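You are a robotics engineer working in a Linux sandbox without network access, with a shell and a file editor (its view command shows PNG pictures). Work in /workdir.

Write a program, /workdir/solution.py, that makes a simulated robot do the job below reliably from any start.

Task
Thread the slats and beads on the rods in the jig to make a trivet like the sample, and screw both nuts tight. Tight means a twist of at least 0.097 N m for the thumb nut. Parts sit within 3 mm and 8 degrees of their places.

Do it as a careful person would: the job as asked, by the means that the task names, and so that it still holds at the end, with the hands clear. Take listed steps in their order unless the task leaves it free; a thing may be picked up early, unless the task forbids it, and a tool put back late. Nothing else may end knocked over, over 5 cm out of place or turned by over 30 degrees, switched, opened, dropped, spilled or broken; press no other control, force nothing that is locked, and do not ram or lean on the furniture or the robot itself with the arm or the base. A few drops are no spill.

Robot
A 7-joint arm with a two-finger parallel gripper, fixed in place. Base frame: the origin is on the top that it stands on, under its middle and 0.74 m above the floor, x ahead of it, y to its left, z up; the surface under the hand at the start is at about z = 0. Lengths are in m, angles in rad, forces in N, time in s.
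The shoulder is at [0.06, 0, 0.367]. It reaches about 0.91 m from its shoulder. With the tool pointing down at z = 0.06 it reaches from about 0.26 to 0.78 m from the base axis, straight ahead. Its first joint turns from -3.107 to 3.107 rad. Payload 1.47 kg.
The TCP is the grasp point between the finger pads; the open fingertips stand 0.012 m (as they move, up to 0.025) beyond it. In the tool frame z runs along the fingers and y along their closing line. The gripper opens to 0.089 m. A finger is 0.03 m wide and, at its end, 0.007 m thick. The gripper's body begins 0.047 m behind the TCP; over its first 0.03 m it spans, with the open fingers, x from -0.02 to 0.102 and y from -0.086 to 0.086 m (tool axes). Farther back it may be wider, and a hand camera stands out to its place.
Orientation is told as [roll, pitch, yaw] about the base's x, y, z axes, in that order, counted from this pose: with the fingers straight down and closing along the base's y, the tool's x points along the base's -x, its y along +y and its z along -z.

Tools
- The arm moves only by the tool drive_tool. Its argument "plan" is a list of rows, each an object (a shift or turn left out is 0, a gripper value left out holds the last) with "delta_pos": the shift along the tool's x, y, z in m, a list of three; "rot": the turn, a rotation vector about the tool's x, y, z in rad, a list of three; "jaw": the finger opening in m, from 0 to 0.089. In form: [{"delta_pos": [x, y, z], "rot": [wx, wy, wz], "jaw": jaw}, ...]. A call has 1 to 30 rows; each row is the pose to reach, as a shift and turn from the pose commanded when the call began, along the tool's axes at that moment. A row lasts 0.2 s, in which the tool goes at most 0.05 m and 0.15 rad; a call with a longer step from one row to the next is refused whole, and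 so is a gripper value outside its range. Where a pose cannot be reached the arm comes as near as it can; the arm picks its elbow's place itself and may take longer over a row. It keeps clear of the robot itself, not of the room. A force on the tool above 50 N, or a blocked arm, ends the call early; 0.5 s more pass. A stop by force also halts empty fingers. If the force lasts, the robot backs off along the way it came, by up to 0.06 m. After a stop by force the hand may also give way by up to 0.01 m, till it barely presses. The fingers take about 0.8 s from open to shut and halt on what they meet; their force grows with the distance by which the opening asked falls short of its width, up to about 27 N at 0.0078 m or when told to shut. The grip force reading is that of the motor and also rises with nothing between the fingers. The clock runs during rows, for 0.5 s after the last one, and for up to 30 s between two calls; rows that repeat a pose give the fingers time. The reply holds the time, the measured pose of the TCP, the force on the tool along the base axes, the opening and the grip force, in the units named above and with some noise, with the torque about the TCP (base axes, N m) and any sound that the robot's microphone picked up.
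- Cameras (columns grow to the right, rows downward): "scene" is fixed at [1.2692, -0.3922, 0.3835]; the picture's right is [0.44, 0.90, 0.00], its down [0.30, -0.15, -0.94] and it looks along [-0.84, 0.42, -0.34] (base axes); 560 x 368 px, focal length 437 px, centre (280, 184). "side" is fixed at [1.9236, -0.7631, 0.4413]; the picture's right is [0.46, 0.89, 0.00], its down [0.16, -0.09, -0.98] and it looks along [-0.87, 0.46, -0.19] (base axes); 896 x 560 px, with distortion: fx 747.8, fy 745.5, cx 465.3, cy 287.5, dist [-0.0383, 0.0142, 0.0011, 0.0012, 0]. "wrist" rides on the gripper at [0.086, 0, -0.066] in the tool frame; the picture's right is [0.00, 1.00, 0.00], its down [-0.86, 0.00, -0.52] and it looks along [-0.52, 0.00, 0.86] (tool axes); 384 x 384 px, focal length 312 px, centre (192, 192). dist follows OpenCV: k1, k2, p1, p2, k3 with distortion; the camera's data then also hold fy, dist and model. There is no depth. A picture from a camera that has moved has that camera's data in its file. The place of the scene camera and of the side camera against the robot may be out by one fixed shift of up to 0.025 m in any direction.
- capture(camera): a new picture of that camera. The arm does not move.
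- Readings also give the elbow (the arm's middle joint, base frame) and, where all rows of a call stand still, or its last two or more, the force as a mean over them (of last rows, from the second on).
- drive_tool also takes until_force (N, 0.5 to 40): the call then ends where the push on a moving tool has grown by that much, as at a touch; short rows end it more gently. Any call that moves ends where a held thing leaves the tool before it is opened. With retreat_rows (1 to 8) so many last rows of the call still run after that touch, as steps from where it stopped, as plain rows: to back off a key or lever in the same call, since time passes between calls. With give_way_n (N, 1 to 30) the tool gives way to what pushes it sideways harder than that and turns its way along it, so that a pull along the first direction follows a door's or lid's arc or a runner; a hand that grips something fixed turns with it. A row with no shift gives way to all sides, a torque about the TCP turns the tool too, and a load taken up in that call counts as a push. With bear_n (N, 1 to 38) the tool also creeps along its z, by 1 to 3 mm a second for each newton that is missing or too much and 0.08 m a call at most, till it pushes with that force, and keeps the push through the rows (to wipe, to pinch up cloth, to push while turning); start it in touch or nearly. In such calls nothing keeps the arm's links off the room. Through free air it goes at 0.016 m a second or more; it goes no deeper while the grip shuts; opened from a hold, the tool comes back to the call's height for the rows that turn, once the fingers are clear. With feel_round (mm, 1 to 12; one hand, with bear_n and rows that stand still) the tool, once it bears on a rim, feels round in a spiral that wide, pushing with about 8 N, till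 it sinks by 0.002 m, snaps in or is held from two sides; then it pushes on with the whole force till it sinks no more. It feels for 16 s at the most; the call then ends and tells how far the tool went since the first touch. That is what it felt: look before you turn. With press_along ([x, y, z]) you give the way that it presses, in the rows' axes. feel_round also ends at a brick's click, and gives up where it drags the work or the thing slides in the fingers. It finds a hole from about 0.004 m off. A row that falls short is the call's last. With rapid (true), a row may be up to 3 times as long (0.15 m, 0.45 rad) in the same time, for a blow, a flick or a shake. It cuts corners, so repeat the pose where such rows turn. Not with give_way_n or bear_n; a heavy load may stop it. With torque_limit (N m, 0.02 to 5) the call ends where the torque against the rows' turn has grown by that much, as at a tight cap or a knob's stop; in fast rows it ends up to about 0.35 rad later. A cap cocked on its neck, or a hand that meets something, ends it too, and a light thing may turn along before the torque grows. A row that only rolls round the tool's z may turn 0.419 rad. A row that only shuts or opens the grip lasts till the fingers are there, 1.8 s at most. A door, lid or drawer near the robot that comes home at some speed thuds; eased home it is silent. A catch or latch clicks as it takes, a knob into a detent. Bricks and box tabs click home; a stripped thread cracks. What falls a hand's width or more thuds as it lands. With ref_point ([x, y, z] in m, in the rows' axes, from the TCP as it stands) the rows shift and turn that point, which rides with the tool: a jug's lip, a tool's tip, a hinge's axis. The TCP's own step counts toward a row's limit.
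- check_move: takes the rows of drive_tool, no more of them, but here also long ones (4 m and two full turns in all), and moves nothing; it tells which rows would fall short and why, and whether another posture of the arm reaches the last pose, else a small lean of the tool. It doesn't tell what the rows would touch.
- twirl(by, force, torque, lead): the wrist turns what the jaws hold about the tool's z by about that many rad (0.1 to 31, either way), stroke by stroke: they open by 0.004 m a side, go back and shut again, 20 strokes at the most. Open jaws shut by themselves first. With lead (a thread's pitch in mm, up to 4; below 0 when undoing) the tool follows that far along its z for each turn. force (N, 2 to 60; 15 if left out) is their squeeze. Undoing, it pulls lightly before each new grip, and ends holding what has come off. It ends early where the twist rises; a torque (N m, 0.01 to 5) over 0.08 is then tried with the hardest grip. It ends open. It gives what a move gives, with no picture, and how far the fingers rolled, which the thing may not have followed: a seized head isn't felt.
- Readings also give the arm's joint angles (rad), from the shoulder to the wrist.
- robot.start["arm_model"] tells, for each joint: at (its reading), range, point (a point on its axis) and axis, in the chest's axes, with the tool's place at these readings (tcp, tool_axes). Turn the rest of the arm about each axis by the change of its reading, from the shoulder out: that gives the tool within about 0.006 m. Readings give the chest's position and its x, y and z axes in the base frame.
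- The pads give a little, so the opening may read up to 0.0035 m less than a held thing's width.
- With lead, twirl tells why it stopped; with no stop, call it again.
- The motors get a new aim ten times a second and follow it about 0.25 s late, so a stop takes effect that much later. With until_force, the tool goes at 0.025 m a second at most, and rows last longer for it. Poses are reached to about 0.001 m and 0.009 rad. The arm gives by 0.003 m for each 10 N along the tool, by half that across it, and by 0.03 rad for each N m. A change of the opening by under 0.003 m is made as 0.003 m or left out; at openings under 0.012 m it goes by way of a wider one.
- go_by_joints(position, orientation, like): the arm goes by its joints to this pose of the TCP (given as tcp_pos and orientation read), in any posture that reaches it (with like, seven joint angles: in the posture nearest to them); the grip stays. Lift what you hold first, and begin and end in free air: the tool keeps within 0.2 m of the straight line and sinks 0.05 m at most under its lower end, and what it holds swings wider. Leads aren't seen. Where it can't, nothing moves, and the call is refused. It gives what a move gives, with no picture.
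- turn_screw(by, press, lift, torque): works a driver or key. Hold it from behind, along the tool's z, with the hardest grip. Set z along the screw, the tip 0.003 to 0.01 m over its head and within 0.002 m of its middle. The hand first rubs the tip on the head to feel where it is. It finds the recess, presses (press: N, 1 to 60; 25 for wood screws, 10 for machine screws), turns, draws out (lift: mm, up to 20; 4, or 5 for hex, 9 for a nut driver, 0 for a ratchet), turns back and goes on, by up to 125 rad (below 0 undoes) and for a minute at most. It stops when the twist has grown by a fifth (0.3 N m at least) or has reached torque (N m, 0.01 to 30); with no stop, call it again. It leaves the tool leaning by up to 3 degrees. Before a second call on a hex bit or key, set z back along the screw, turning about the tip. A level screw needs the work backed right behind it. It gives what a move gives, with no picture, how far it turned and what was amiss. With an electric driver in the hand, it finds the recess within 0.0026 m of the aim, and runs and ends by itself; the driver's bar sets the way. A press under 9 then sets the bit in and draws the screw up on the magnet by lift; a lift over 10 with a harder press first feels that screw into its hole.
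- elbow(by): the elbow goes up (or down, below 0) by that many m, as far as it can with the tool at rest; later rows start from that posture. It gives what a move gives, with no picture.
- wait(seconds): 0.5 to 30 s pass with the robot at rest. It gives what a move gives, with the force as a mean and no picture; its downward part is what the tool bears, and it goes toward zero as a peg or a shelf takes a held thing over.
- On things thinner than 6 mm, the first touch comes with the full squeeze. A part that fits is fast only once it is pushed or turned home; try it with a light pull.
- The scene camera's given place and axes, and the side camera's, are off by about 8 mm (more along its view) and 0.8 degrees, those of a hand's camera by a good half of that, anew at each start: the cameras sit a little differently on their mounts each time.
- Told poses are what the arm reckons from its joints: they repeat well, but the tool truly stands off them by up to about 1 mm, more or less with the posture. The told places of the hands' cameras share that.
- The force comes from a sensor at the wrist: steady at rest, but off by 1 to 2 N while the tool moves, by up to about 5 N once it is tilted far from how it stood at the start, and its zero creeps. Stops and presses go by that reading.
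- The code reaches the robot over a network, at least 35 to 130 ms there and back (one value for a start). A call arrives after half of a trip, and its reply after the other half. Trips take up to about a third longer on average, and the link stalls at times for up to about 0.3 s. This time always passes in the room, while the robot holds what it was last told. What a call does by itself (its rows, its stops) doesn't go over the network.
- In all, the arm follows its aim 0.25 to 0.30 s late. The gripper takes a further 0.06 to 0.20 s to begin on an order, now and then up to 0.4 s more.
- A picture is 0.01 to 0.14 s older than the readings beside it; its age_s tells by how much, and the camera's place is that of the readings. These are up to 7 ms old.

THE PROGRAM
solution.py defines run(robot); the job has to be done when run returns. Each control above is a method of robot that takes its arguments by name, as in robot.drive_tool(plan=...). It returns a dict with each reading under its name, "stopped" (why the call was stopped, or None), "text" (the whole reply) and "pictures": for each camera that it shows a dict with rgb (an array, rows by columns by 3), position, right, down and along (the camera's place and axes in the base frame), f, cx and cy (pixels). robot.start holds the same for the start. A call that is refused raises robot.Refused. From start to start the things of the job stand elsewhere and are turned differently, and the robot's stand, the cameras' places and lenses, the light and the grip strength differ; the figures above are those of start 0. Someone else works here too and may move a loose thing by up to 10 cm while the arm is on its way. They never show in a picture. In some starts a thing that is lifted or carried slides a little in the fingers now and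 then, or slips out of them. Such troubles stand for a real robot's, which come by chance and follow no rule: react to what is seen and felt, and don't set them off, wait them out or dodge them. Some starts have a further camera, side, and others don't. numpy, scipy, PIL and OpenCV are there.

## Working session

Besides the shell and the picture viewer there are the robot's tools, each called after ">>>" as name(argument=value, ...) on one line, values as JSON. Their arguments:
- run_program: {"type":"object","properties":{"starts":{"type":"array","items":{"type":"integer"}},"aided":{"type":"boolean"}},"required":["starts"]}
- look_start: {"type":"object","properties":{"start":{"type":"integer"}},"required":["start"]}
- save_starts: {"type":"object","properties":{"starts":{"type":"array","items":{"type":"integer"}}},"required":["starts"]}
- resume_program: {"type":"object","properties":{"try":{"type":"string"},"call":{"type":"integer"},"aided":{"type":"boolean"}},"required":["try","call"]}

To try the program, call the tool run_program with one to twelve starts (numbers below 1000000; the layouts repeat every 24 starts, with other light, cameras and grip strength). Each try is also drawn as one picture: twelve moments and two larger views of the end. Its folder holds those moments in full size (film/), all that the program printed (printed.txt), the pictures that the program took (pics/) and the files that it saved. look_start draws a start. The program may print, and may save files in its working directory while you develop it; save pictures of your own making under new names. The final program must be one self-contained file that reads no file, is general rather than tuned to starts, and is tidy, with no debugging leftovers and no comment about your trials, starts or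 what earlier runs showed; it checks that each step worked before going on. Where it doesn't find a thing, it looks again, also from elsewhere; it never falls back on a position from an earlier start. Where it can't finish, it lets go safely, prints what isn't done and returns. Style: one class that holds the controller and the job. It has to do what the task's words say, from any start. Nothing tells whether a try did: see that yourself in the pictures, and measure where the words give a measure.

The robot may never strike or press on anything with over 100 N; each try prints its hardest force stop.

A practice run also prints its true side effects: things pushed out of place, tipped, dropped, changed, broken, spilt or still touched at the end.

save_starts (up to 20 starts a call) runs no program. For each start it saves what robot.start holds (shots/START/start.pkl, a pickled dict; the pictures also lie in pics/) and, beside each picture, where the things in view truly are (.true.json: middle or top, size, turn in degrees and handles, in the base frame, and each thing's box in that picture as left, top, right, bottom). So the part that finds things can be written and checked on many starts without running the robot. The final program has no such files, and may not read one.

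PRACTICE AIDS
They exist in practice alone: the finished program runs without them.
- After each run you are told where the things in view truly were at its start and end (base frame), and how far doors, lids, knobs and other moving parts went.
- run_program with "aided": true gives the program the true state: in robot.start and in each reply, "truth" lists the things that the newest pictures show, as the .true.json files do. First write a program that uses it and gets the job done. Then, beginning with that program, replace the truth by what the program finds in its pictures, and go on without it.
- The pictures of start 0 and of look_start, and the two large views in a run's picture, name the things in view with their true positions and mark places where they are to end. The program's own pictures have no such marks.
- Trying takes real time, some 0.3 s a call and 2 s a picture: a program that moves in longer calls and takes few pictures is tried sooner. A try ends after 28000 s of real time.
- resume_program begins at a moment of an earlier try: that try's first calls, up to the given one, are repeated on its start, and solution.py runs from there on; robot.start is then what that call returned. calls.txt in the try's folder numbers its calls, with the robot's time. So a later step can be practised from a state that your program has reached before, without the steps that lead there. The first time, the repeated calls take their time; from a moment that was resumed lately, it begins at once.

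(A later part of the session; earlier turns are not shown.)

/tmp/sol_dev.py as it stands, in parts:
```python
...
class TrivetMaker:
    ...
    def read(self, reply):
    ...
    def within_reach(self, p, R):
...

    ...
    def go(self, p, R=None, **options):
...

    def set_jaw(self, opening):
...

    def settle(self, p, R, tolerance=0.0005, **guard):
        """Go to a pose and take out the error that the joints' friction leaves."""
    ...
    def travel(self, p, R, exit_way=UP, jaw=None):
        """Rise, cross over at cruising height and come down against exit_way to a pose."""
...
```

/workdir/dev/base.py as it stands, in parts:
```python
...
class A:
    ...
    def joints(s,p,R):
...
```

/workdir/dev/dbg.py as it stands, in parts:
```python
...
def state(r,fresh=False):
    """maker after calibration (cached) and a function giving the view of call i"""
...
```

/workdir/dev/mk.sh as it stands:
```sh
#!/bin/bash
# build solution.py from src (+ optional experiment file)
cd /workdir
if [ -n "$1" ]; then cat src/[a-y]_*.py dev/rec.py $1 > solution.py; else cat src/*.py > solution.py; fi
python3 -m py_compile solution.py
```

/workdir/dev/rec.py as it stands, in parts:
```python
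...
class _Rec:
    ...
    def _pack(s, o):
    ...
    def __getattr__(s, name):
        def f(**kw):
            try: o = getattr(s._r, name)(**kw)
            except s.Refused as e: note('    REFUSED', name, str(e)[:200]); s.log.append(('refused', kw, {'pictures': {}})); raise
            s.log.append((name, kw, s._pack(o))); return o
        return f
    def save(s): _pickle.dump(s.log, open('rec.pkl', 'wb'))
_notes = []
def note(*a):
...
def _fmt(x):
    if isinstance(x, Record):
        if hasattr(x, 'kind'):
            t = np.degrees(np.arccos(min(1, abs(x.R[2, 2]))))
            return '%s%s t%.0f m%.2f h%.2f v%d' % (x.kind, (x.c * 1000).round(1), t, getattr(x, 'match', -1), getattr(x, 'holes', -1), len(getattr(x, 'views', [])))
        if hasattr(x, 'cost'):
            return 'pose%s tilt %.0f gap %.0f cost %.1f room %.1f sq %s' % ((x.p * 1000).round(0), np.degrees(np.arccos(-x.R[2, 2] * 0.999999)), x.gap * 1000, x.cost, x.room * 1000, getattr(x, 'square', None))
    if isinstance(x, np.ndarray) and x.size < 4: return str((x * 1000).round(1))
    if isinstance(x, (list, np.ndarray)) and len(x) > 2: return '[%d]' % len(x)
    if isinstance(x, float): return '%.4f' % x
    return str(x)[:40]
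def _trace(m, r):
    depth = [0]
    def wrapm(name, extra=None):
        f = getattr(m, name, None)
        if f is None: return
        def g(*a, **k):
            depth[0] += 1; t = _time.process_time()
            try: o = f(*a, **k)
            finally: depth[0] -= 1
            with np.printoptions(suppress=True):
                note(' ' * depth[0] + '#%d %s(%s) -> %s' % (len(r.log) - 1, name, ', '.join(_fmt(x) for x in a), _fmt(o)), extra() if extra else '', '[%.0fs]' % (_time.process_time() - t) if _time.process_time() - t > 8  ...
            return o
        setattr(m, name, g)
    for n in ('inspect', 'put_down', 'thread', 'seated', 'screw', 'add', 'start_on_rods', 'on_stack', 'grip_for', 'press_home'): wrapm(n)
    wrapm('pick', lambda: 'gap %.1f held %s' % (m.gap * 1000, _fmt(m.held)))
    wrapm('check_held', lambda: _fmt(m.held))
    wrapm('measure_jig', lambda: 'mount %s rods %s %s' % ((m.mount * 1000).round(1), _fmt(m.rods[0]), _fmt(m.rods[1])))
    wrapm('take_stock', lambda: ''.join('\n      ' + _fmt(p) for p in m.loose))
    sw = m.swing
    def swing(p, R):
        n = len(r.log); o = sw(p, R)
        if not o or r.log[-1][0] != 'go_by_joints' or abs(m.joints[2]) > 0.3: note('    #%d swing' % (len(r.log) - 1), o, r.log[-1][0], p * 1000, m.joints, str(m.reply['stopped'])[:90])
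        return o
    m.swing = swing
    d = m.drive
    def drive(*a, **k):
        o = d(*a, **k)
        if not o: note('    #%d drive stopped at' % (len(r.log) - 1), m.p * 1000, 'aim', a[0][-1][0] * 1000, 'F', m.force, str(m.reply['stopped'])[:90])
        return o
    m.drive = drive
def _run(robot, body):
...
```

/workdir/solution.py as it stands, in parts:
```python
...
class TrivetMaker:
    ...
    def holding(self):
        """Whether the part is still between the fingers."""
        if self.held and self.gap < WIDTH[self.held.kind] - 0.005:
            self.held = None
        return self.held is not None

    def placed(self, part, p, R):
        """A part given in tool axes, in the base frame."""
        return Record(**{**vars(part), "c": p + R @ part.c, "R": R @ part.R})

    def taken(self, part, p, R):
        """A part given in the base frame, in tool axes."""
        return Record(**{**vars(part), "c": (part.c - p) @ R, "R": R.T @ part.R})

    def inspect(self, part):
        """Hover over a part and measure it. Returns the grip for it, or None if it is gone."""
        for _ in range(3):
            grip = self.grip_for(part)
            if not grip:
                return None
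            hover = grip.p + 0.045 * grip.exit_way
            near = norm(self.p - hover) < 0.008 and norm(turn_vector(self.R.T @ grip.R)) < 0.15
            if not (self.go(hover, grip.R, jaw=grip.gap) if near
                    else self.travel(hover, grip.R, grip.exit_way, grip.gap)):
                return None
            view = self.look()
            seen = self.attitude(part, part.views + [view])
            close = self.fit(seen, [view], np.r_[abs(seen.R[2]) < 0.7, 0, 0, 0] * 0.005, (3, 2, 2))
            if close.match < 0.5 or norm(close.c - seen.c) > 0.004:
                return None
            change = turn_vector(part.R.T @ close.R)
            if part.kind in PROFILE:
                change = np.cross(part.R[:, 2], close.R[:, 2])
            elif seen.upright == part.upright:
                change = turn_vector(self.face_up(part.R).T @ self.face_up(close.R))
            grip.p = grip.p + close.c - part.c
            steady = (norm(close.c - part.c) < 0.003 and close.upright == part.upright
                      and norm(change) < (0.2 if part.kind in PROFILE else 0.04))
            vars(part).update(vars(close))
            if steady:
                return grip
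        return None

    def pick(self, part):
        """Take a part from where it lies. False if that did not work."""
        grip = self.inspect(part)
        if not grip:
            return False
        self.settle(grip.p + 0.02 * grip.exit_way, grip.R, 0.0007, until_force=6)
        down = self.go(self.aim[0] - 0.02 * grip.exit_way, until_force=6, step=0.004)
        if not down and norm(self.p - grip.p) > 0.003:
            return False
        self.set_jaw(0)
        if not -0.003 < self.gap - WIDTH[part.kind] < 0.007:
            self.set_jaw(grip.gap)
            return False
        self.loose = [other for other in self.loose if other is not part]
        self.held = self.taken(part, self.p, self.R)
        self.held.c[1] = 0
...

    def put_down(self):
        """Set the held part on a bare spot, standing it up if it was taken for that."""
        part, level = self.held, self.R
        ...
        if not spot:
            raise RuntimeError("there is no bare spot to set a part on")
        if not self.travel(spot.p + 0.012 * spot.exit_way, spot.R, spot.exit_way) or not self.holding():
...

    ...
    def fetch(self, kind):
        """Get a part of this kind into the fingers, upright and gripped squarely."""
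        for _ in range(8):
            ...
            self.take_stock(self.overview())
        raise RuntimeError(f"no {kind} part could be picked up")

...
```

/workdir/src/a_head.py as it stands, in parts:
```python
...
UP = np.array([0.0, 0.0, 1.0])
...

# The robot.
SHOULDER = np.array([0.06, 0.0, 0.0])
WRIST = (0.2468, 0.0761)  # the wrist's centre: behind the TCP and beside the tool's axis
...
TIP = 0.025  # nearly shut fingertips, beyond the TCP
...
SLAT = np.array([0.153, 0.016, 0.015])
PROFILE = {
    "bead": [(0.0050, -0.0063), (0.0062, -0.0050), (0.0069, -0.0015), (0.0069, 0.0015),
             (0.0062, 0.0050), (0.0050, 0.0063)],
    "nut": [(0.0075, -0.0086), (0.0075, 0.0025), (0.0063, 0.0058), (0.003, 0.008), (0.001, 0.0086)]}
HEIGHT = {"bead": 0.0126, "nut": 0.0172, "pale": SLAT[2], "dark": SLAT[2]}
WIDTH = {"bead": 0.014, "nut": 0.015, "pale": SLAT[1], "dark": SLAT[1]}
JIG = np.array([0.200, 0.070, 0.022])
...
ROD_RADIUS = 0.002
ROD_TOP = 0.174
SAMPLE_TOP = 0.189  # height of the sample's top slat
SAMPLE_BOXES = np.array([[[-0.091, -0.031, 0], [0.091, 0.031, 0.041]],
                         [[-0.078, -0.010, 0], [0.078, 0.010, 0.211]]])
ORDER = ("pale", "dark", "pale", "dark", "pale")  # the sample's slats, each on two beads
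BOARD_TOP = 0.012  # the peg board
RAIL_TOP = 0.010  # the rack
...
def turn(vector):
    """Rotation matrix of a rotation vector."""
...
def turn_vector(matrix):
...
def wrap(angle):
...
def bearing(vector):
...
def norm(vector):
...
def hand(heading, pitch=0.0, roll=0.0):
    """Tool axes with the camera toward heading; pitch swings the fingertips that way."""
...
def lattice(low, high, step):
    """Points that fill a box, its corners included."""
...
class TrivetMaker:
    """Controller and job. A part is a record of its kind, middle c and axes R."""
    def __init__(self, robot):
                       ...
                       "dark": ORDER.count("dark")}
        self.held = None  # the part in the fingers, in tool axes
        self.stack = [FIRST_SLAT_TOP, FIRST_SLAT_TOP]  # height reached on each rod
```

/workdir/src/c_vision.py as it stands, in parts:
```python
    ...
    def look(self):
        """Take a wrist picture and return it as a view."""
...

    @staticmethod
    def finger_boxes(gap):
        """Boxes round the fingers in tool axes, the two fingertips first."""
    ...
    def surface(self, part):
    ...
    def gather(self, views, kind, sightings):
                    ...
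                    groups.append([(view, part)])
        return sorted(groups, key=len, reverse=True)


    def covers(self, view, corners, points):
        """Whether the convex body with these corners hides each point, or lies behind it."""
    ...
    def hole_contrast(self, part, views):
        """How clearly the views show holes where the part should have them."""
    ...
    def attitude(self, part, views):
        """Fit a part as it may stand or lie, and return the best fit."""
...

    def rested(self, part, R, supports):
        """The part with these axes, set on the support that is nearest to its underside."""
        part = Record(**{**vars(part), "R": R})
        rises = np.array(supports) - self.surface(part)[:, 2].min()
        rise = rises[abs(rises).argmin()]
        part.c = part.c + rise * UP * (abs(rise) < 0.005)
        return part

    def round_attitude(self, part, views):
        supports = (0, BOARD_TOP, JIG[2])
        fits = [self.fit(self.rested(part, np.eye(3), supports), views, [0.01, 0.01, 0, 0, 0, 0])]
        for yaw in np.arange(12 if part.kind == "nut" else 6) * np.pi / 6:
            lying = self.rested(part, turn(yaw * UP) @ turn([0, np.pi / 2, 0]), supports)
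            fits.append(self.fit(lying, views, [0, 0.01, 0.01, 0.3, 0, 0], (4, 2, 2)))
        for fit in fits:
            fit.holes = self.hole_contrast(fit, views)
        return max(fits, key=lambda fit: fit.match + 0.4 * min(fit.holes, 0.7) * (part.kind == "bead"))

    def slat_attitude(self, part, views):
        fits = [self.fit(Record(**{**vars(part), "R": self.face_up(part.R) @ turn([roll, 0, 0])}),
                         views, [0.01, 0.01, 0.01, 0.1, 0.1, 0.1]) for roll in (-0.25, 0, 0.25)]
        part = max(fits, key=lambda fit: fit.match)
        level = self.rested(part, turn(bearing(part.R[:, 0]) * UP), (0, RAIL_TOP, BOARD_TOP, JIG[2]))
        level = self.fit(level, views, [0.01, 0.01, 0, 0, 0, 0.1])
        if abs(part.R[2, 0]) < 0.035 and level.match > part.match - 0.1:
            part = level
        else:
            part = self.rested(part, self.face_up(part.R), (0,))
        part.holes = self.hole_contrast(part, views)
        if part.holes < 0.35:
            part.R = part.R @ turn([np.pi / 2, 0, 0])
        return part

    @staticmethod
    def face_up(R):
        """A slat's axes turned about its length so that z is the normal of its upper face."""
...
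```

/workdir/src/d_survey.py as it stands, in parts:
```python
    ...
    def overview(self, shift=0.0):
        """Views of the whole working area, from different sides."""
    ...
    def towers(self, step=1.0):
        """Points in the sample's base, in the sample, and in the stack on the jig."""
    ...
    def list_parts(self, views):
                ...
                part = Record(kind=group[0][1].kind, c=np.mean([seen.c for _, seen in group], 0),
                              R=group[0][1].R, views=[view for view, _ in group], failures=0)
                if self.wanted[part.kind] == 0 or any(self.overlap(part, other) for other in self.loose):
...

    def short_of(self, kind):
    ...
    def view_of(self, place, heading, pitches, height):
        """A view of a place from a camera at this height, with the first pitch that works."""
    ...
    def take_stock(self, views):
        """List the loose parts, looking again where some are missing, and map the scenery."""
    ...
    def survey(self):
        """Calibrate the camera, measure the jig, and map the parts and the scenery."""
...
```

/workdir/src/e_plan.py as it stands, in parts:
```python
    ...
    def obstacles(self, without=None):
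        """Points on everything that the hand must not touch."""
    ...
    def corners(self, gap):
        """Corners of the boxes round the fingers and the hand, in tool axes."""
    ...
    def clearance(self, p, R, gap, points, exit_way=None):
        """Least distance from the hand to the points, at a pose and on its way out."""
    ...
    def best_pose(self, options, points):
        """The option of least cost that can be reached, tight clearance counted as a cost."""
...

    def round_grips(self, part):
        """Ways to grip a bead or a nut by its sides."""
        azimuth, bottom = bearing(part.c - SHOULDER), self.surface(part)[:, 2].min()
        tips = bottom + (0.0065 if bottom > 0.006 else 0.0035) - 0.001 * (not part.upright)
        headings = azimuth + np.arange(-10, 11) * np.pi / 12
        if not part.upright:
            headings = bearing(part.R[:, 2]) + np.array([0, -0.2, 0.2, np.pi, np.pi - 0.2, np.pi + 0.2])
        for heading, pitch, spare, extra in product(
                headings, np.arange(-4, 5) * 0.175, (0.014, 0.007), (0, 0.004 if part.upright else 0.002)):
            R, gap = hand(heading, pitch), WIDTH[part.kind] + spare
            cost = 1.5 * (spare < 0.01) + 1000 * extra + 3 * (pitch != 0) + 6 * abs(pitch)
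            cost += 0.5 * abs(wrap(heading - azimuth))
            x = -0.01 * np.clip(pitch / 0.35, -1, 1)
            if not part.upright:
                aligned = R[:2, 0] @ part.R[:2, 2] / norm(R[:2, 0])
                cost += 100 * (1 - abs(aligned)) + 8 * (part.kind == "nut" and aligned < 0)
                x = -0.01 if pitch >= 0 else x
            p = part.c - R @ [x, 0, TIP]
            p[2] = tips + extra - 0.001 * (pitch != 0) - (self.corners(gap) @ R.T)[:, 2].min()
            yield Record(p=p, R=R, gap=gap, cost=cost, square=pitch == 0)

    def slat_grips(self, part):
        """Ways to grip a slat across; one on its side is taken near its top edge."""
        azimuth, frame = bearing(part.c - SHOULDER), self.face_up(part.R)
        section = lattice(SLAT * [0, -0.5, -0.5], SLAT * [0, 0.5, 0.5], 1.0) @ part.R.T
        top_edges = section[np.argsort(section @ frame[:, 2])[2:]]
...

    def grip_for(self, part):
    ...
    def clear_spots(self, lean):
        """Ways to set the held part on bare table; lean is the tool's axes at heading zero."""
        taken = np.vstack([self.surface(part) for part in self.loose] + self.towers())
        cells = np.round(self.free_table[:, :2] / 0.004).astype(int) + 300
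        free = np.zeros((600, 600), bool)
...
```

```bash
cd /workdir && python3 - <<'EOF'
import re
s=open('src/c_vision.py').read()
a=s.index("    def rested("); b=s.index("    @staticmethod\n    def face_up")
s=s[:a]+'''    def rested(self, part, R, supports):
        """The part with these axes, set on the support that is near its underside, if one is."""
        part = Record(**{**vars(part), "R": R})
        rises = np.array(supports) - self.surface(part)[:, 2].min()
        rise = rises[abs(rises).argmin()]
        part.c = part.c + rise * UP * (abs(rise) < 0.005 or rises[0] > 0)
        return part

    def round_attitude(self, part, views):
        supports = (0, BOARD_TOP, JIG[2])
        fits = [self.fit(self.rested(part, np.eye(3), supports), views, [0.01, 0.01, 0, 0, 0, 0])]
        for yaw in np.arange(12 if part.kind == "nut" else 6) * np.pi / 6:
            lying = self.rested(part, turn(yaw * UP) @ turn([0, np.pi / 2, 0]), supports)
            fits.append(self.fit(lying, views, [0, 0.01, 0.01, 0.3, 0, 0], (4, 2, 2)))
        for fit in fits:
            fit.holes = self.hole_contrast(fit, views)
        return max(fits, key=lambda fit: fit.match + 0.4 * min(fit.holes, 0.7) * (part.kind == "bead"))

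    def slat_attitude(self, part, views):
        fits = [self.fit(Record(**{**vars(part), "R": self.face_up(part.R) @ turn([roll, 0, 0])}),
                         views, [0.01, 0.01, 0.01, 0.1, 0.1, 0.1]) for roll in (-0.25, 0, 0.25)]
        part = max(fits, key=lambda fit: fit.match)
        level = self.rested(part, turn(bearing(part.R[:, 0]) * UP), (0, RAIL_TOP, BOARD_TOP, JIG[2]))
        level = self.fit(level, views, [0.01, 0.01, 0, 0, 0, 0.1])
        if part.c[2] < 0.009 or (abs(part.R[2, 0]) < 0.035 and level.match > part.match - 0.1):
            part = level
        else:
            part = self.rested(part, self.face_up(part.R), (0,))
        part.holes = self.hole_contrast(part, views)
        if part.holes < 0.35:
            part.R = part.R @ turn([np.pi / 2, 0, 0])
        return part

'''+s[b:]
s=s.replace("        return sorted(groups, key=len, reverse=True)\n\n\n","        return sorted(groups, key=len, reverse=True)\n\n")
open('src/c_vision.py','w').write(s)

s=open('src/d_survey.py').read()
s=s.replace(", views=[view for view, _ in group], failures=0)",", views=[view for view, _ in group])")
open('src/d_survey.py','w').write(s)

s=open('src/e_plan.py').read()
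a=s.index("    def round_grips("); b=s.index("    def slat_grips(")
s=s[:a]+'''    def round_grips(self, part):
        """Ways to grip a bead or a nut by its sides, in the fingers' middle or near an edge."""
        azimuth, bottom = bearing(part.c - SHOULDER), self.surface(part)[:, 2].min()
        tips = bottom + (0.0065 if bottom > 0.006 else 0.0035) - 0.001 * (not part.upright)
        headings = azimuth + np.arange(-10, 11) * np.pi / 12
        if not part.upright:
            headings = bearing(part.R[:, 2]) + np.array([0, -0.2, 0.2, np.pi, np.pi - 0.2, np.pi + 0.2])
        for heading, pitch, spare in product(headings, np.arange(-4, 5) * 0.175, (0.014, 0.007)):
            R, gap = hand(heading, pitch), WIDTH[part.kind] + spare
            lowest = (self.corners(gap) @ R.T)[:, 2].min()
            for x, extra in product((0, -0.0095, 0.0095), (0, 0.004 if part.upright else 0.002)):
                p = part.c - R @ [x, 0, TIP]
                p[2] = tips + extra - 0.001 * (pitch != 0) - lowest
                shallow = max(0, (p + R @ [x, 0, TIP])[2] - tips)
                cost = (1.5 * (spare < 0.01) + 1000 * shallow + 3 * (pitch != 0) + 6 * abs(pitch)
                        + 0.5 * abs(wrap(heading - azimuth)))
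                if part.upright:
                    cost += 2 * (x != 0)
                else:
                    aligned = R[:2, 0] @ part.R[:2, 2] / norm(R[:2, 0])
                    cost += 100 * (1 - abs(aligned)) + 8 * (x >= 0) + 8 * (part.kind == "nut" and aligned < 0)
                if shallow < 0.0045:
                    yield Record(p=p, R=R, gap=gap, cost=cost, square=pitch == 0)

'''+s[b:]
s=s.replace('''        taken = np.vstack([self.surface(part) for part in self.loose] + self.towers())
''','''        apron = lattice([-0.13, -0.065, 0], [0.13, 0.065, 0], 0.003)
        taken = np.vstack([self.surface(part) for part in self.loose]
                          + [apron @ tower.R.T + tower.c for tower in (self.jig, self.sample)])
''')
open('src/e_plan.py','w').write(s)

s=open('src/a_head.py').read()
s=s.replace('''        self.held = None  # the part''','''        self.failures = []  # places where a pick went wrong
        self.held = None  # the part''')
s=s.replace('''ROD_TOP = 0.174
''','''ROD_TOP = 0.174
THREAD_PITCH = 0.0008
TIGHT = 0.097  # N m
''')
open('src/a_head.py','w').write(s)
EOF
cat > src/f_handle.py <<'EOF'
    # ------------------------------------------------------------------ handling

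    def holding(self):
        """Whether the part is still between the fingers."""
        if self.held and self.gap < WIDTH[self.held.kind] - 0.005:
            self.held = None
        return self.held is not None

    @staticmethod
    def placed(part, p, R):
        """A part given in tool axes, in the base frame."""
        return Record(**{**vars(part), "c": p + R @ part.c, "R": R @ part.R})

    @staticmethod
    def taken(part, p, R):
        """A part given in the base frame, in tool axes."""
        return Record(**{**vars(part), "c": (part.c - p) @ R, "R": R.T @ part.R})

    def close_views(self, grip):
        """Views from both sides of the hovering hand's place, and last from that place."""
        (p, R), points, views = self.aim, self.obstacles(), []
        for side in (-1, 1):
            for shift in (0.04, 0.02):
                beside = p + side * shift * R[:, 1] + 0.025 * grip.exit_way
                if self.within_reach(beside, R) and self.clearance(beside, R, grip.gap, points) > 0.008:
                    self.go(beside)
                    views.append(self.look())
                    break
        self.go(p)
        return views + [self.look()]

    def measure(self, part, views):
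        """Bring a part's record up to date from close views. False if it is not there."""
        freedom = [0.01, 0.01, 0.01, *[0 if part.kind in PROFILE else 0.1] * 3]
        starts = (part, self.attitude(part, part.views + views), self.fit(part, views, freedom, (12, 9, 6, 4)))
        seen = max((self.attitude(self.fit(start, views, freedom), views) for start in starts),
                   key=lambda seen: seen.match)
        found = seen.match > 0.55 and norm(seen.c - part.c) < 0.02
        if found:
            vars(part).update(vars(seen))
        return found

    def inspect(self, part):
        """Hover over a part and measure it. Returns the grip for it, or None if it is gone."""
        for attempt in range(3):
            grip = self.grip_for(part)
            if not grip:
                return None
            hover = grip.p + 0.045 * grip.exit_way
            if attempt and norm(self.p - hover) < 0.012 and norm(turn_vector(self.R.T @ grip.R)) < 0.2:
                self.exit_way = grip.exit_way
                return grip if self.go(hover, grip.R, jaw=grip.gap) else None
            if not self.travel(hover, grip.R, grip.exit_way, grip.gap):
                return None
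            if attempt < 2 and not self.measure(part, self.close_views(grip)):
                return None
        return grip

    def pick(self, part):
        """Take a part from where it lies. False if that did not work."""
        grip = self.inspect(part)
        if not grip:
            return False
        self.settle(grip.p + 0.02 * grip.exit_way, grip.R, 0.0007, until_force=6)
        down = self.go(self.aim[0] - 0.02 * grip.exit_way, until_force=6, step=0.004)
        if not down and norm(self.p - grip.p) > 0.003:
            return False
        self.set_jaw(0)
        if not -0.003 < self.gap - WIDTH[part.kind] < 0.007:
            self.set_jaw(grip.gap)
            return False
        self.loose = [other for other in self.loose if other is not part]
        self.held = self.taken(part, self.p, self.R)
        self.held.c[1] = 0
        self.held.square = grip.square and self.gap < WIDTH[part.kind] + 0.0013
        if part.kind not in PROFILE:
            length = self.held.R[:, 0] * [1, 0, not self.held.square]
            flat = turn([0, -np.arctan(length[2] / length[0]), 0])
            self.held.R = flat @ np.round(flat.T @ self.held.R)
        return True

    def lean_for_setting_down(self):
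        """Tool axes, at heading zero, for setting the held part down, and if it then tips upright."""
        part = self.held
        if part.kind in PROFILE:
            if not part.upright and part.c[0] < -0.005 and (part.kind == "bead" or part.R[0, 2] > 0):
                return hand(0, np.pi / 3), True
            return turn(-bearing(self.R[:, 0]) * UP) @ self.R, False
        if not part.upright and part.square:
            return hand(0, 0, 0.9), True
        return hand(0, np.arctan(part.R[2, 0] / part.R[0, 0])), False

    def put_down(self):
        """Set the held part on a bare spot, standing it up if it was taken for that."""
        lean, tips_over = self.lean_for_setting_down()
        spot = self.best_pose(self.clear_spots(lean), self.obstacles())
        if not spot:
            raise RuntimeError("there is no bare spot to set a part on")
        arrived = self.travel(spot.p + 0.015 * spot.exit_way, spot.R, spot.exit_way)
        if not self.holding():
            return
        if not arrived:
            raise RuntimeError("the way to a bare spot is blocked")
        self.go(spot.p - 0.006 * UP, until_force=3, step=0.002)
        part = self.placed(self.held, self.p, self.R)
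        self.let_go(0.0045)
        self.go(self.aim[0] - 0.02 * self.R[:, 2] + 0.002 * UP, step=0.002)
        if not tips_over:
            part.views = []
            self.loose.append(self.rested(part, part.R, (0,)))

    def let_go(self, spare=0.012):
        self.set_jaw(self.gap + spare)
        self.held = None

    def fetch(self, kind):
        """Get a part of this kind into the fingers, upright and gripped squarely."""
        for _ in range(12):
            parts = [part for part in self.loose if part.kind == kind]
            if parts:
                part = min(parts, key=lambda part: self.from_stack(part) + sum(
                    norm(part.c - place) < 0.02 for place in self.failures))
                if not self.pick(part):
                    self.failures.append(part.c)
                elif self.held.upright and self.held.square:
                    return
                else:
                    self.put_down()
                    if not self.short_of(kind):
                        continue
            self.take_stock(self.overview())
        raise RuntimeError(f"no {kind} part could be picked up")

    def from_stack(self, part):
        """Distance of a part's middle from the line of the stack."""
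        x, y, _ = abs((part.c - self.jig.c) @ self.jig.R)
        return np.hypot(max(0, x - SLAT[0] / 2), y)

    def make_room(self):
        """Move the nuts away from where the stack will stand in the hand's way."""
        for _ in range(4):
            close = [part for part in self.loose if part.kind == "nut" and self.from_stack(part) < 0.07]
            if not close:
                return
            picked = self.pick(close[0])
            if picked:
                self.put_down()
            if not picked or self.short_of("nut"):
                self.take_stock(self.overview())

EOF
cat > src/g_build.py <<'EOF'
    # ------------------------------------------------------------------ building

    def check_held(self):
        """Measure the part in the fingers from a picture; False if it does not show there."""
        view = self.look()
        part = self.placed(self.held, view.p, view.R)
        if part.kind in PROFILE:
            part.R = view.R * [1, -1, -1]
            best = self.fit(part, [view], [0.01, 0.001, 0, 0, 0, 0], (10, 6, 3, 2, 2))
        else:
            best = self.fit(part, [view], [0.01, 0.0005, 0.001, 0, 0, 0.005], holes=True)
            for x, pitch in product((0, -0.004, 0.004, -0.008, 0.008), (0, -0.06, 0.06, -0.12, 0.12)):
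                if best.match > 0.62:
                    break
                slid = Record(**{**vars(part), "c": part.c + x * part.R[:, 0], "R": part.R @ turn([0, pitch, 0])})
                slid = self.fit(slid, [view], [0.01, 0.0005, 0.003, 0, 0.1, 0.005], holes=True)
                best = slid if slid.support > 1.1 * best.support else best
        if best.match > 0.5:
            self.held = self.taken(best, view.p, view.R)
            self.held.c[1] = 0
        return best.match > 0.5

    def over_rods(self, place):
        """The tool's pose that holds the part just on the rods' tips."""
        R = hand(bearing(self.jig.R[:, 0]))
        if self.held.kind not in PROFILE:
            length = self.held.R[:, 0] * np.sign(self.held.R[0, 0])
            R = R @ turn([0, np.arcsin(length[2]), 0])
        return place + (ROD_TOP + HEIGHT[self.held.kind] / 2) * UP - R @ self.held.c, R

    def feel_for_hole(self):
        """Rub the held part round on the rod's tip. True if it sinks on to the rod."""
        height = self.p[2]
        self.read(self.robot.drive_tool(plan=[{}] * 2, bear_n=4, feel_round=2))
        self.aim = (self.p, self.R)
        return self.holding() and self.p[2] < height - 0.0025

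    def start_on_rods(self, place, depth):
        """Bring the held part over its place and lower it by depth past the rods' tips."""
        p, R = self.over_rods(place)
        if not self.travel(p + 0.03 * UP - 0.07 * self.jig.R[:, 1], R):
            return False
        for x, y in ((0, 0), (0, 0), (2, 0), (-2, 0), (0, 2), (0, -2), (3.5, 0), (-3.5, 0)):
            if not (self.holding() and self.check_held()):
                return False
            p, R = self.over_rods(place + self.jig.R @ [x, y, 0] / 1000)
            self.go(p + 0.015 * UP, R)
            self.settle(p + 0.006 * UP, R, until_force=4)
            if self.go(self.aim[0] - (0.006 + depth) * UP, until_force=4, step=0.002):
                return self.holding()
            felt = self.p[2] - ROD_TOP - HEIGHT[self.held.kind] / 2
            if self.held.kind == "nut" and self.holding() and self.feel_for_hole():
                return True
            if self.holding() and self.held.kind in PROFILE and abs(felt - self.held.c[2]) < 0.012:
                self.held.c[2] = felt
            self.go(self.aim[0] + 0.03 * UP)
        return False

    def thread(self, place, seat):
        """Thread the held part, carry it down as far as the hand can follow, and let it go."""
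        if not self.start_on_rods(place, 0.005):
            return
        p, R = self.aim
        points = np.vstack([lattice(rod + seat * UP, rod + ROD_TOP * UP, 0.004) for rod in self.rods])
        lowest = seat + 0.0015 + HEIGHT[self.held.kind] / 2 - (R @ self.held.c)[2]
        while p[2] > lowest and self.clearance(p - 0.004 * UP, R, self.gap, points) > 0.002:
            p = p - 0.001 * UP
        self.go(p, until_force=6, step=0.005)
        self.let_go()

    def seen_seated(self, kind, place, seat):
        """Look from the side whether a threaded part lies on its seat."""
        part = Record(kind=kind, c=place + (seat + HEIGHT[kind] / 2) * UP, R=self.jig.R)
        for side in (-1.5, -0.9):
            for view in self.view_of(part.c, bearing(self.jig.R[:, 0]) + side, (-0.3, 0), 0.29):
                if kind in PROFILE:
                    seen = self.fit(part, [view], [0.001, 0.001, 0.001, 0, 0, 0], (3, 2, 2))
                else:
                    seen = self.fit(part, [view], [0.001, 0.0003, 0.003, 0.02, 0.03, 0.003])
                if seen.match > 0.6 and abs(self.surface(seen)[:, 2].max() - seat - HEIGHT[kind]) < 0.004:
                    return True
        return False

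    def pressed_home(self, place, top):
        """Press down from the side, astride the rod. True if the fingers land at the height top."""
        R, gap = hand(bearing(self.jig.R[:, 0]) - np.pi / 2, -0.8), 0.007
        p = place + top * UP - R @ [0.015, 0, TIP]
        above = p + (ROD_TOP + 0.015 - top) * UP
        if not self.travel(above, R, jaw=gap):
            raise RuntimeError("the stack could not be reached")
        self.settle(above, R)
        if self.go(self.aim[0] + p - above - 0.006 * UP, until_force=8, step=0.005):
            return False
        if self.p[2] - p[2] > 0.004:
            raise RuntimeError("a part is jammed on the rods")
        return True

    def add(self, kind, rods):
        """Add one part to the stack, on the rods with these numbers."""
        place, seat = np.mean([self.rods[k] for k in rods], 0), max(self.stack[k] for k in rods)
        for _ in range(6):
            self.fetch(kind)
            self.thread(place, seat)
            if self.holding():
                self.put_down()
            elif self.seen_seated(kind, place, seat) or self.pressed_home(place, seat + HEIGHT[kind]):
                self.wanted[kind] -= 1
                for k in rods:
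                    self.stack[k] = seat + HEIGHT[kind]
                return
            self.take_stock(self.overview())
        raise RuntimeError(f"a {kind} part could not be threaded")

    def nut_height(self, rod, guess):
        """Open the fingers round a nut on its rod and measure its height; None if it is gone."""
        self.set_jaw(0.024)
        self.go(rod + (guess + NUT_GRIP) * UP, hand(bearing(rod - SHOULDER)))
        view = self.look()
        fits = [self.fit(Record(kind="nut", c=rod + (guess + shift) * UP, R=np.eye(3)), [view],
                         [0.0002, 0.0002, 0.01, 0, 0, 0], (6, 3, 2, 2)) for shift in (0, -0.003)]
        nut = max(fits, key=lambda fit: fit.match)
        return nut.c[2] if nut.match > 0.45 else None

    def grip_nut(self, rod, height, wound):
        """Grip a nut on its rod, with the wrist wound back by an angle."""
        self.settle(rod + (height + NUT_GRIP) * UP, hand(bearing(rod - SHOULDER) + wound), 0.0007)
        idle = np.mean([self.read(self.robot.wait(seconds=0.5))["ft_torque"][2] for _ in range(3 * (wound < 2) + 1)])
        self.set_jaw(0)
        if abs(self.gap - WIDTH["nut"]) > 0.003:
            raise RuntimeError("the nut on the rod could not be gripped")
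        return idle

    def tighten(self, rod, height):
        """Turn a seated nut on in small steps till it is well past tight. Returns the twist."""
        idle, twists = self.grip_nut(rod, height, 1.5), [0, 0]
        for _ in range(120):
            self.read(self.robot.drive_tool(plan=[{"rot": [0, 0, 0.025]}] * 2))
            twists.append(self.reply["ft_torque"][2] - idle)
            if min(twists[-2:]) > 1.5 * TIGHT:
                break
        self.aim = (self.p, self.R)
        self.twists = twists
        return np.minimum(twists[1:], twists[:-1]).max()

    def screw(self, rod):
        """Set the held nut on a rod and turn it tight. False if it did not get on the rod."""
        if not self.start_on_rods(rod, 0.0035):
            return False
        self.held = None
        height, seat = ROD_TOP + HEIGHT["nut"] / 2 - 0.004, max(self.stack) + HEIGHT["nut"] / 2
        for _ in range(18):
            height = self.nut_height(rod, height)
            if height is None:
                return False
            self.grip_nut(rod, height, STROKE / 2)
            p, R = self.aim
            sink = THREAD_PITCH * STROKE / (2 * np.pi) + 0.001 * (height > seat + 0.004)
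            free = self.drive([(p - share * sink * UP, R @ turn(share * STROKE * UP)) for share in (0.5, 1)],
                              torque_limit=0.06)
            if not free and height < seat + 0.002:
                self.set_jaw(0.024)
                self.go(self.aim[0], hand(bearing(rod - SHOULDER)))
                twist = self.tighten(rod, height)
                self.set_jaw(0.024)
                if twist > 1.15 * TIGHT:
                    return True
        raise RuntimeError("a nut would not turn tight")

    def fasten(self, rod):
        """Fetch a nut and screw it tight on a rod."""
        for _ in range(5):
            self.fetch("nut")
            if self.screw(rod):
                self.wanted["nut"] -= 1
                return
            if self.holding():
                self.put_down()
            self.take_stock(self.overview())
        raise RuntimeError("a nut could not be set on its rod")

    def build(self):
        self.survey()
        self.make_room()
        for colour in ORDER:
            self.add("bead", [0])
            self.add("bead", [1])
            self.add(colour, [0, 1])
        for rod in self.rods:
            self.fasten(rod)

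    def withdraw(self):
        """Set down what the hand holds and take the hand clear of the work."""
        if self.holding():
            try:
                self.put_down()
            except RuntimeError:
                self.go(self.aim[0] * [1, 1, 0], until_force=3, step=0.005)
                self.let_go()
        elif self.gap < 0.02:
            self.set_jaw(0.024)
        self.rise()

    def work(self):
        """Do the whole job, or say what is left of it."""
        try:
            self.build()
            print("The trivet is built and both nuts are tight.")
        except (RuntimeError, self.robot.Refused) as problem:
            left = ", ".join(f"{count} x {kind}" for kind, count in self.wanted.items() if count)
            print(f"Not finished: {problem}. Still to be fitted: {left}.")
        self.withdraw()
EOF
cat > src/z_run.py <<'EOF'


def run(robot):
    TrivetMaker(robot).work()
EOF
python3 - <<'EOF'
s=open('/workdir/src/a_head.py').read()
s=s.replace('''TIGHT = 0.097  # N m
''','''TIGHT = 0.097  # N m
NUT_GRIP = 0.020  # the TCP stands this far above the middle of a nut that it turns
STROKE = 5.2  # the wrist's turn between two grips on a nut
''')
open('/workdir/src/a_head.py','w').write(s)
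s=open('/workdir/dev/rec.py').read()
s=s.replace("for n in ('inspect', 'put_down', 'thread', 'seated', 'screw', 'add', 'start_on_rods', 'on_stack', 'grip_for', 'press_home'): wrapm(n)",
"""for n in ('put_down', 'seen_seated', 'screw', 'add', 'start_on_rods', 'grip_for', 'pressed_home', 'nut_height'): wrapm(n)
    def true_near():
        T = next((l[2]['truth'] for l in r.log[::-1] if l[2].get('truth')), [])
        T = [t for t in T if norm(np.array(t['centre']) - m.p) < 0.13]
        if not T: return ''
        t = min(T, key=lambda t: norm((np.array(t['centre']) - m.p)[:2]))
        return 'TRUE %s %s y%.0f t%.0f' % (t['name'], (np.array(t['centre']) * 1000).round(), t['yaw'], t['tilt'])
    wrapm('measure', true_near)
    wrapm('feel_for_hole', lambda: '%s %s' % (_fmt(m.p), m.reply['text'].split('\\n')[-1][:150]))
    wrapm('tighten', lambda: str(np.round(getattr(m, 'twists', []), 2).tolist()))""")
s=s.replace("            s.log.append((name, kw, s._pack(o))); return o","""            for l in o['text'].split('\\n'):
                if l.split(':')[0] not in _STD and 'as much as was asked' not in l and 'torque grew' not in l: note('    #%d TEXT' % len(s.log), l[:160])
            s.log.append((name, kw, s._pack(o))); return o""")
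s=s.replace("_notes = []","_STD = {'taken','clock','tcp_pos','orientation','ft_force','mean force','ft_torque','finger_gap','grip_force','joint angles','elbow','chest position','chest axes',\"joints allow a turn about the tool's z of\",'truth'}\n_notes = []")
s=s.replace("return '%s%s t%.0f m%.2f h%.2f v%d' % (x.kind, (x.c * 1000).round(1), t,","return '%s%s y%.0f t%.0f m%.2f h%.2f v%d' % (x.kind, (x.c * 1000).round(1), np.degrees(bearing(x.R[:, 0] if x.kind not in PROFILE else x.R[:, 2])), t,")
s=s.replace("if not o or r.log[-1][0] != 'go_by_joints' or abs(m.joints[2]) > 0.3:","if not o or abs(m.joints[2]) > 0.6:")
open('/workdir/dev/rec.py','w').write(s)
EOF
cat > dev/e6.py <<'EOF'
def run(robot): _run(robot, lambda m: m.work())
EOF
dev/mk.sh dev/e6.py; cd dev; cat > t14.py <<'EOF'
from dbg import *
m,view=state('013_start1')
# side checks: fit of the part that is there, and of one that is not there yet
seq=[(68,'bead',0,.0265),(89,'bead',1,.0265),(109,'pale',None,.0391),(133,'bead',0,.0541),(153,'bead',1,.0541),(193,'dark',None,.0667),(214,'bead',0,.0817),(234,'bead',1,.0817),(254,'pale',None,.0943),(275,'bead',0,.1093),(295,'bead',1,.1093),(453,'dark',None,.1219),(474,'bead',0,.1369),(498,'bead',1,.1369),(533,'pale',None,.1495)]
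for (i0,*_),(i,kind,k,seat) in zip([seq[0]]+seq,seq):
    part=Record(kind=kind,c=(m.jig.c if k is None else m.rods[k])+(seat+HEIGHT[kind]/2)*UP,R=m.jig.R); o=[]
    for j in (i,i0):
        v=view(j)
        s=m.fit(part,[v],[0.001,0.001,0.001,0,0,0],(3,2,2)) if kind in PROFILE else m.fit(part,[v],[0.001,0.0003,0.003,0.02,0.03,0.003])
        o.append('%.2f dz%.1f'%(s.match,1000*(m.surface(s)[:,2].max()-seat-HEIGHT[kind])))
    print(i,kind,'there',o[0],'absent',o[1])
EOF
python3 t14.py
```

```text
68 bead there 0.95 dz-0.0 absent 0.95 dz-0.0
89 bead there 0.95 dz0.3 absent 0.36 dz1.0
109 pale there 0.94 dz-0.5 absent 0.63 dz3.0
133 bead there 0.95 dz-0.2 absent 0.36 dz0.6
153 bead there 0.94 dz0.3 absent 0.38 dz0.4
193 dark there 0.88 dz-0.2 absent 0.34 dz1.7
214 bead there 0.71 dz-0.9 absent 0.31 dz0.3
234 bead there 0.93 dz-0.2 absent 0.44 dz0.6
254 pale there 0.93 dz-0.6 absent 0.35 dz0.5
275 bead there 0.94 dz-0.5 absent 0.37 dz0.3
295 bead there 0.96 dz-0.7 absent 0.33 dz0.1
453 dark there 0.87 dz-1.4 absent 0.34 dz0.7
474 bead there 0.89 dz-0.8 absent 0.33 dz0.3
498 bead there 0.87 dz-0.9 absent 0.31 dz-0.1
533 pale there 0.93 dz-0.7 absent 0.39 dz0.9
```

```bash
cd /workdir && python3 - <<'EOF'
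s=open('src/f_handle.py').read()
s=s.replace("self.held.R = flat @ np.round(flat.T @ self.held.R)","self.held.R = max(flat @ QUARTER_TURNS, key=lambda R: (R * self.held.R).sum())")
s=s.replace('''        arrived = self.travel(spot.p + 0.015 * spot.exit_way, spot.R, spot.exit_way)''','''        arrived = self.travel(spot.p + 0.03 * spot.exit_way, spot.R, spot.exit_way)''')
open('src/f_handle.py','w').write(s)
s=open('src/a_head.py').read()
s=s.replace('''
# The robot.''','''QUARTER_TURNS = Rotation.create_group("O").as_matrix()

# The robot.''')
open('src/a_head.py','w').write(s)
s=open('src/g_build.py').read()
s=s.replace("if seen.match > 0.6 and abs(self.surface(seen)[:, 2].max() - seat - HEIGHT[kind]) < 0.004:","if seen.match > 0.66 and abs(self.surface(seen)[:, 2].max() - seat - HEIGHT[kind]) < 0.003:")
s=s.replace("- np.pi / 2, -0.8), 0.007","- np.pi / 2, -0.72), 0.008")
a=s.index("        idle = np.mean([self.read"); b=s.index("    def screw(")
s=s[:a]+'''        self.set_jaw(0)
        if abs(self.gap - WIDTH["nut"]) > 0.003:
            raise RuntimeError("the nut on the rod could not be gripped")

    def tighten(self, rod, height):
        """Turn a seated nut on in small steps till it is well past tight. Returns the twist."""
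        self.set_jaw(0.024)
        self.go(self.aim[0], hand(bearing(rod - SHOULDER)))
        idle = np.mean([self.robot.wait(seconds=0.5)["ft_torque"][2] for _ in range(4)])
        self.grip_nut(rod, height, 1.5)
        last = twist = 0
        for step in range(120):
            now = self.read(self.robot.drive_tool(plan=[{"rot": [0, 0, 0.025]}] * 2))["ft_torque"][2] - idle
            twist, last = max(twist, min(now, last)), now
            if twist > 1.5 * TIGHT or (step > 40 and twist < 0.04):
                break
        self.aim = (self.p, self.R)
        self.set_jaw(0.024)
        return twist

'''+s[b:]
s=s.replace('''            if not free and height < seat + 0.002:
                self.set_jaw(0.024)
                self.go(self.aim[0], hand(bearing(rod - SHOULDER)))
                twist = self.tighten(rod, height)
                self.set_jaw(0.024)
                if twist > 1.15 * TIGHT:
                    return True
''','''            if not free and height < seat + 0.002 and self.tighten(rod, height) > 1.15 * TIGHT:
                return True
''')
open('src/g_build.py','w').write(s)
s=open('dev/rec.py').read()
s=s.replace("wrapm('tighten', lambda: str(np.round(getattr(m, 'twists', []), 2).tolist()))","""def twists():
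        o = []
        for n, k, rep in r.log[-2::-1]:
            if n != 'drive_tool' or k['plan'][0].get('rot') != [0, 0, 0.025]: break
            o.insert(0, '%.2f' % rep['ft_torque'][2])
        return ' '.join(o) + ' grip %s F %s' % (r.log[-2][2]['grip_force'], r.log[-2][2]['ft_force'])
    wrapm('tighten', twists)""")
open('dev/rec.py','w').write(s)
EOF
cat > dev/e6.py <<'EOF'
def body(m):
    seen = m.seen_seated; count = [0]
    def seen2(kind, place, seat):
        count[0] += 1; o = seen(kind, place, seat)
        return o and count[0] not in (1, 3, 13)
    m.seen_seated = seen2
    tighten = m.tighten
    def tighten2(rod, height):
        o = tighten(rod, height)
        if rod is m.rods[0]:
            m.go(m.aim[0], hand(bearing(rod - SHOULDER))); m.grip_nut(rod, height, 1.5); t = []
            for k in range(60):
                m.read(m.robot.drive_tool(plan=[{'rot': [0, 0, 0.04]}] * 2)); t.append('%.2f/%.0f' % (m.reply['ft_torque'][2], m.gap * 1e4 - 139))
            note('ON', ' '.join(t)); m.aim = (m.p, m.R); m.set_jaw(0.024)
        return o
    m.tighten = tighten2
    m.work()
def run(robot): _run(robot, body)
EOF
dev/mk.sh dev/e6.py
```

```text
(no output)
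```

>>> run_program(starts=[1,9,18,4], aided=true)

```text
start 1: the program ran to its end; ended at 1408 s after 944 calls; force stops 0; side effects: none; picture: runs/017_start1/film.png
truly, at the start (base frame, m): black bead middle [0.389, -0.2, 0.006], turned -42.0 degrees; black bead middle [0.304, -0.259, 0.006], turned 152.0 degrees; pale slat middle [0.761, -0.263, 0.008], turned 4.0 degrees; black bead middle [0.441, -0.188, 0.006], turned -135.0 degrees; black bead middle [0.393, 0.066, 0.006], turned 100.0 degrees; dark slat middle [0.773, 0.105, 0.008], turned -18.0 degrees; black bead middle [0.337, 0.072, 0.006], turned 82.0 degrees; black bead middle [0.39, -0.006, 0.006], turned -20.0 degrees; pale slat middle [0.62, -0.166, 0.008], turned 101.0 degrees; black bead middle [0.349, -0.114, 0.006], turned -112.0 degrees; black bead middle [0.502, 0.097, 0.006], turned 152.0 degrees; dark slat middle [0.827, 0.013, 0.015], turned -10.0 degrees; black bead middle [0.182, -0.284, 0.006], turned -90.0 degrees; black bead middle [0.301, -0.022, 0.018], turned 20.0 degrees; pale slat middle [0.603, 0.064, 0.008], turned 91.0 degrees; thumb nut middle [0.492, -0.027, 0.009], turned 68.0 degrees
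truly, at the end (base frame, m): black bead middle [0.433, -0.072, 0.088], turned -35.0 degrees; black bead middle [0.433, -0.072, 0.143], turned -157.0 degrees; pale slat middle [0.48, -0.073, 0.157], turned 0.0 degrees; black bead middle [0.528, -0.072, 0.061], turned -136.0 degrees; black bead middle [0.528, -0.073, 0.088], turned 89.0 degrees; dark slat middle [0.48, -0.072, 0.13], turned -1.0 degrees; black bead middle [0.432, -0.072, 0.116], turned 67.0 degrees; black bead middle [0.433, -0.072, 0.033], turned -41.0 degrees; pale slat middle [0.48, -0.072, 0.047], turned 179.0 degrees; black bead middle [0.528, -0.072, 0.033], turned -92.0 degrees; black bead middle [0.528, -0.073, 0.116], turned 142.0 degrees; dark slat middle [0.48, -0.072, 0.075], turned -1.0 degrees; black bead middle [0.528, -0.073, 0.143], turned -22.0 degrees; black bead middle [0.432, -0.072, 0.061], turned 8.0 degrees; pale slat middle [0.48, -0.073, 0.102], turned 0.0 degrees; thumb nut middle [0.528, -0.072, 0.173], turned 59.0 degrees
The trivet is built and both nuts are tight.

start 9: the program ran to its end; ended at 1579 s after 1027 calls; force stops 0; side effects: none; picture: runs/017_start9/film.png
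truly, at the start (base frame, m): black bead middle [0.416, 0.133, 0.006], turned 139.0 degrees; black bead middle [0.61, 0.095, 0.006], turned -176.0 degrees; pale slat middle [0.835, -0.186, 0.013], turned 17.0 degrees; black bead middle [0.499, -0.132, 0.006], turned -136.0 degrees; black bead middle [0.382, -0.187, 0.006], turned -168.0 degrees; dark slat middle [0.564, -0.085, 0.008], turned 179.0 degrees; black bead middle [0.532, 0.092, 0.006], turned 165.0 degrees; black bead middle [0.255, -0.138, 0.007], turned 89.0 degrees; pale slat middle [0.862, -0.051, 0.018], turned -158.0 degrees; black bead middle [0.239, -0.083, 0.006], turned 108.0 degrees; black bead middle [0.571, -0.142, 0.006], turned 180.0 degrees; dark slat middle [0.821, 0.056, 0.016], turned 21.0 degrees; black bead middle [0.323, 0.11, 0.006], turned 25.0 degrees; black bead middle [0.482, 0.131, 0.006], turned -18.0 degrees; pale slat middle [0.753, 0.209, 0.008], turned -164.0 degrees; thumb nut middle [0.408, -0.097, 0.021], turned -122.0 degrees
truly, at the end (base frame, m): black bead middle [0.628, -0.022, 0.088], turned -180.0 degrees; black bead middle [0.532, -0.022, 0.061], turned 161.0 degrees; pale slat middle [0.58, -0.022, 0.102], turned 0.0 degrees; black bead middle [0.533, -0.022, 0.033], turned -122.0 degrees; black bead middle [0.532, -0.022, 0.116], turned -103.0 degrees; dark slat middle [0.58, -0.022, 0.075], turned 180.0 degrees; black bead middle [0.627, -0.023, 0.033], turned 169.0 degrees; black bead middle [0.628, -0.023, 0.143], turned 67.0 degrees; pale slat middle [0.58, -0.022, 0.047], turned 180.0 degrees; black bead middle [0.532, -0.022, 0.143], turned 113.0 degrees; black bead middle [0.628, -0.022, 0.061], turned -146.0 degrees; dark slat middle [0.58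, -0.023, 0.13], turned 0.0 degrees; black bead middle [0.628, -0.022, 0.116], turned 1.0 degrees; black bead middle [0.532, -0.022, 0.088], turned -18.0 degrees; pale slat middle [0.58, -0.023, 0.157], turned 180.0 degrees; thumb nut middle [0.532, -0.022, 0.173], turned 140.0 degrees
The trivet is built and both nuts are tight.

start 18: the program ran to its end; ended at 1194 s after 772 calls; force stops 0; side effects: none; picture: runs/017_start18/film.png
truly, at the start (base frame, m): black bead middle [0.201, -0.146, 0.018], turned 106.0 degrees; black bead middle [0.299, -0.259, 0.006], turned 81.0 degrees; pale slat middle [0.724, -0.2, 0.018], turned 56.0 degrees; black bead middle [0.277, 0.055, 0.006], turned 121.0 degrees; black bead middle [0.375, -0.059, 0.006], turned -84.0 degrees; dark slat middle [0.783, -0.048, 0.015], turned -139.0 degrees; black bead middle [0.412, 0.062, 0.006], turned 140.0 degrees; black bead middle [0.412, -0.183, 0.006], turned -121.0 degrees; pale slat middle [0.531, -0.18, 0.008], turned -2.0 degrees; black bead middle [0.339, 0.047, 0.006], turned 57.0 degrees; black bead middle [0.442, -0.134, 0.006], turned -77.0 degrees; dark slat middle [0.8, 0.122, 0.008], turned -152.0 degrees; black bead middle [0.197, -0.192, 0.018], turned -2.0 degrees; black bead middle [0.506, 0.095, 0.006], turned 28.0 degrees; pale slat middle [0.582, 0.108, 0.008], turned 121.0 degrees; thumb nut middle [0.192, -0.077, 0.021], turned 9.0 degrees
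truly, at the end (base frame, m): black bead middle [0.482, -0.072, 0.143], turned 159.0 degrees; black bead middle [0.577, -0.072, 0.116], turned 101.0 degrees; pale slat middle [0.53, -0.072, 0.102], turned 0.0 degrees; black bead middle [0.482, -0.072, 0.116], turned 99.0 degrees; black bead middle [0.577, -0.072, 0.033], turned -63.0 degrees; dark slat middle [0.53, -0.073, 0.075], turned 180.0 degrees; black bead middle [0.578, -0.072, 0.061], turned -150.0 degrees; black bead middle [0.481, -0.072, 0.061], turned -101.0 degrees; pale slat middle [0.53, -0.073, 0.047], turned 0.0 degrees; black bead middle [0.481, -0.072, 0.088], turned 50.0 degrees; black bead middle [0.482, -0.072, 0.033], turned 7.0 degrees; dark slat middle [0.53, -0.072, 0.13], turned 180.0 degrees; black bead middle [0.577, -0.073, 0.143], turned 58.0 degrees; black bead middle [0.578, -0.073, 0.088], turned 42.0 degrees; pale slat middle [0.529, -0.073, 0.157], turned 180.0 degrees; thumb nut middle [0.482, -0.072, 0.173], turned -94.0 degrees
Not finished: the way to a bare spot is blocked. Still to be fitted: 1 x nut.

start 4: the program ran to its end; ended at 2030 s after 1335 calls; force stops 0; side effects: tv base tipped; tv base was pushed out of place; tv slat1 is still touched; picture: runs/017_start4/film.png
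truly, at the start (base frame, m): black bead middle [0.333, -0.237, 0.006], turned 61.0 degrees; black bead middle [0.539, -0.139, 0.006], turned 107.0 degrees; pale slat middle [0.668, -0.166, 0.013], turned -9.0 degrees; black bead middle [0.496, -0.186, 0.006], turned 9.0 degrees; black bead middle [0.164, -0.06, 0.006], turned 12.0 degrees; dark slat middle [0.584, -0.28, 0.008], turned -177.0 degrees; black bead middle [0.368, 0.042, 0.006], turned 173.0 degrees; black bead middle [0.402, -0.132, 0.006], turned 174.0 degrees; pale slat middle [0.778, -0.047, 0.018], turned 12.0 degrees; black bead middle [0.18, -0.103, 0.006], turned -109.0 degrees; black bead middle [0.436, -0.174, 0.006], turned 92.0 degrees; dark slat middle [0.577, 0.076, 0.008], turned 146.0 degrees; black bead middle [0.14, -0.181, 0.006], turned 77.0 degrees; black bead middle [0.271, 0.062, 0.006], turned 136.0 degrees; pale slat middle [0.729, 0.101, 0.008], turned 74.0 degrees; thumb nut middle [0.26, -0.113, 0.021], turned -176.0 degrees
truly, at the end (base frame, m): black bead middle [0.169, -0.069, 0.067], turned -93.0 degrees; black bead middle [0.273, -0.062, 0.031], turned -79.0 degrees; pale slat middle [0.225, -0.056, 0.04], turned 160.0 degrees; black bead middle [0.176, -0.049, 0.049], turned 177.0 degrees; black bead middle [0.164, -0.06, 0.006], turned 12.0 degrees; dark slat middle [0.199, -0.127, 0.107], turned -17.0 degrees; black bead middle [0.259, -0.101, 0.067], turned -27.0 degrees; black bead middle [0.183, -0.03, 0.032], turned -21.0 degrees; pale slat middle [0.211, -0.095, 0.076], turned 160.0 degrees; black bead middle [0.162, -0.088, 0.085], turned 87.0 degrees; black bead middle [0.266, -0.082, 0.049], turned -95.0 degrees; dark slat middle [0.218, -0.075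, 0.058], turned -20.0 degrees; black bead middle [0.241, -0.151, 0.113], turned -31.0 degrees; black bead middle [0.252, -0.121, 0.085], turned -64.0 degrees; pale slat middle [0.499, 0.236, 0.008], turned -2.0 degrees; thumb nut middle [0.263, -0.112, 0.021], turned -177.0 degrees
Not finished: no bead part could be picked up. Still to be fitted: 1 x bead, 2 x nut, 1 x pale.
```

```bash
cd /workdir; ls runs | tail -4; wc -l runs/017*/notes.txt
```

```text
017_start1
017_start18
017_start4
017_start9
  225 runs/017_start1/notes.txt
  205 runs/017_start18/notes.txt
  377 runs/017_start4/notes.txt
  242 runs/017_start9/notes.txt
 1049 total
```

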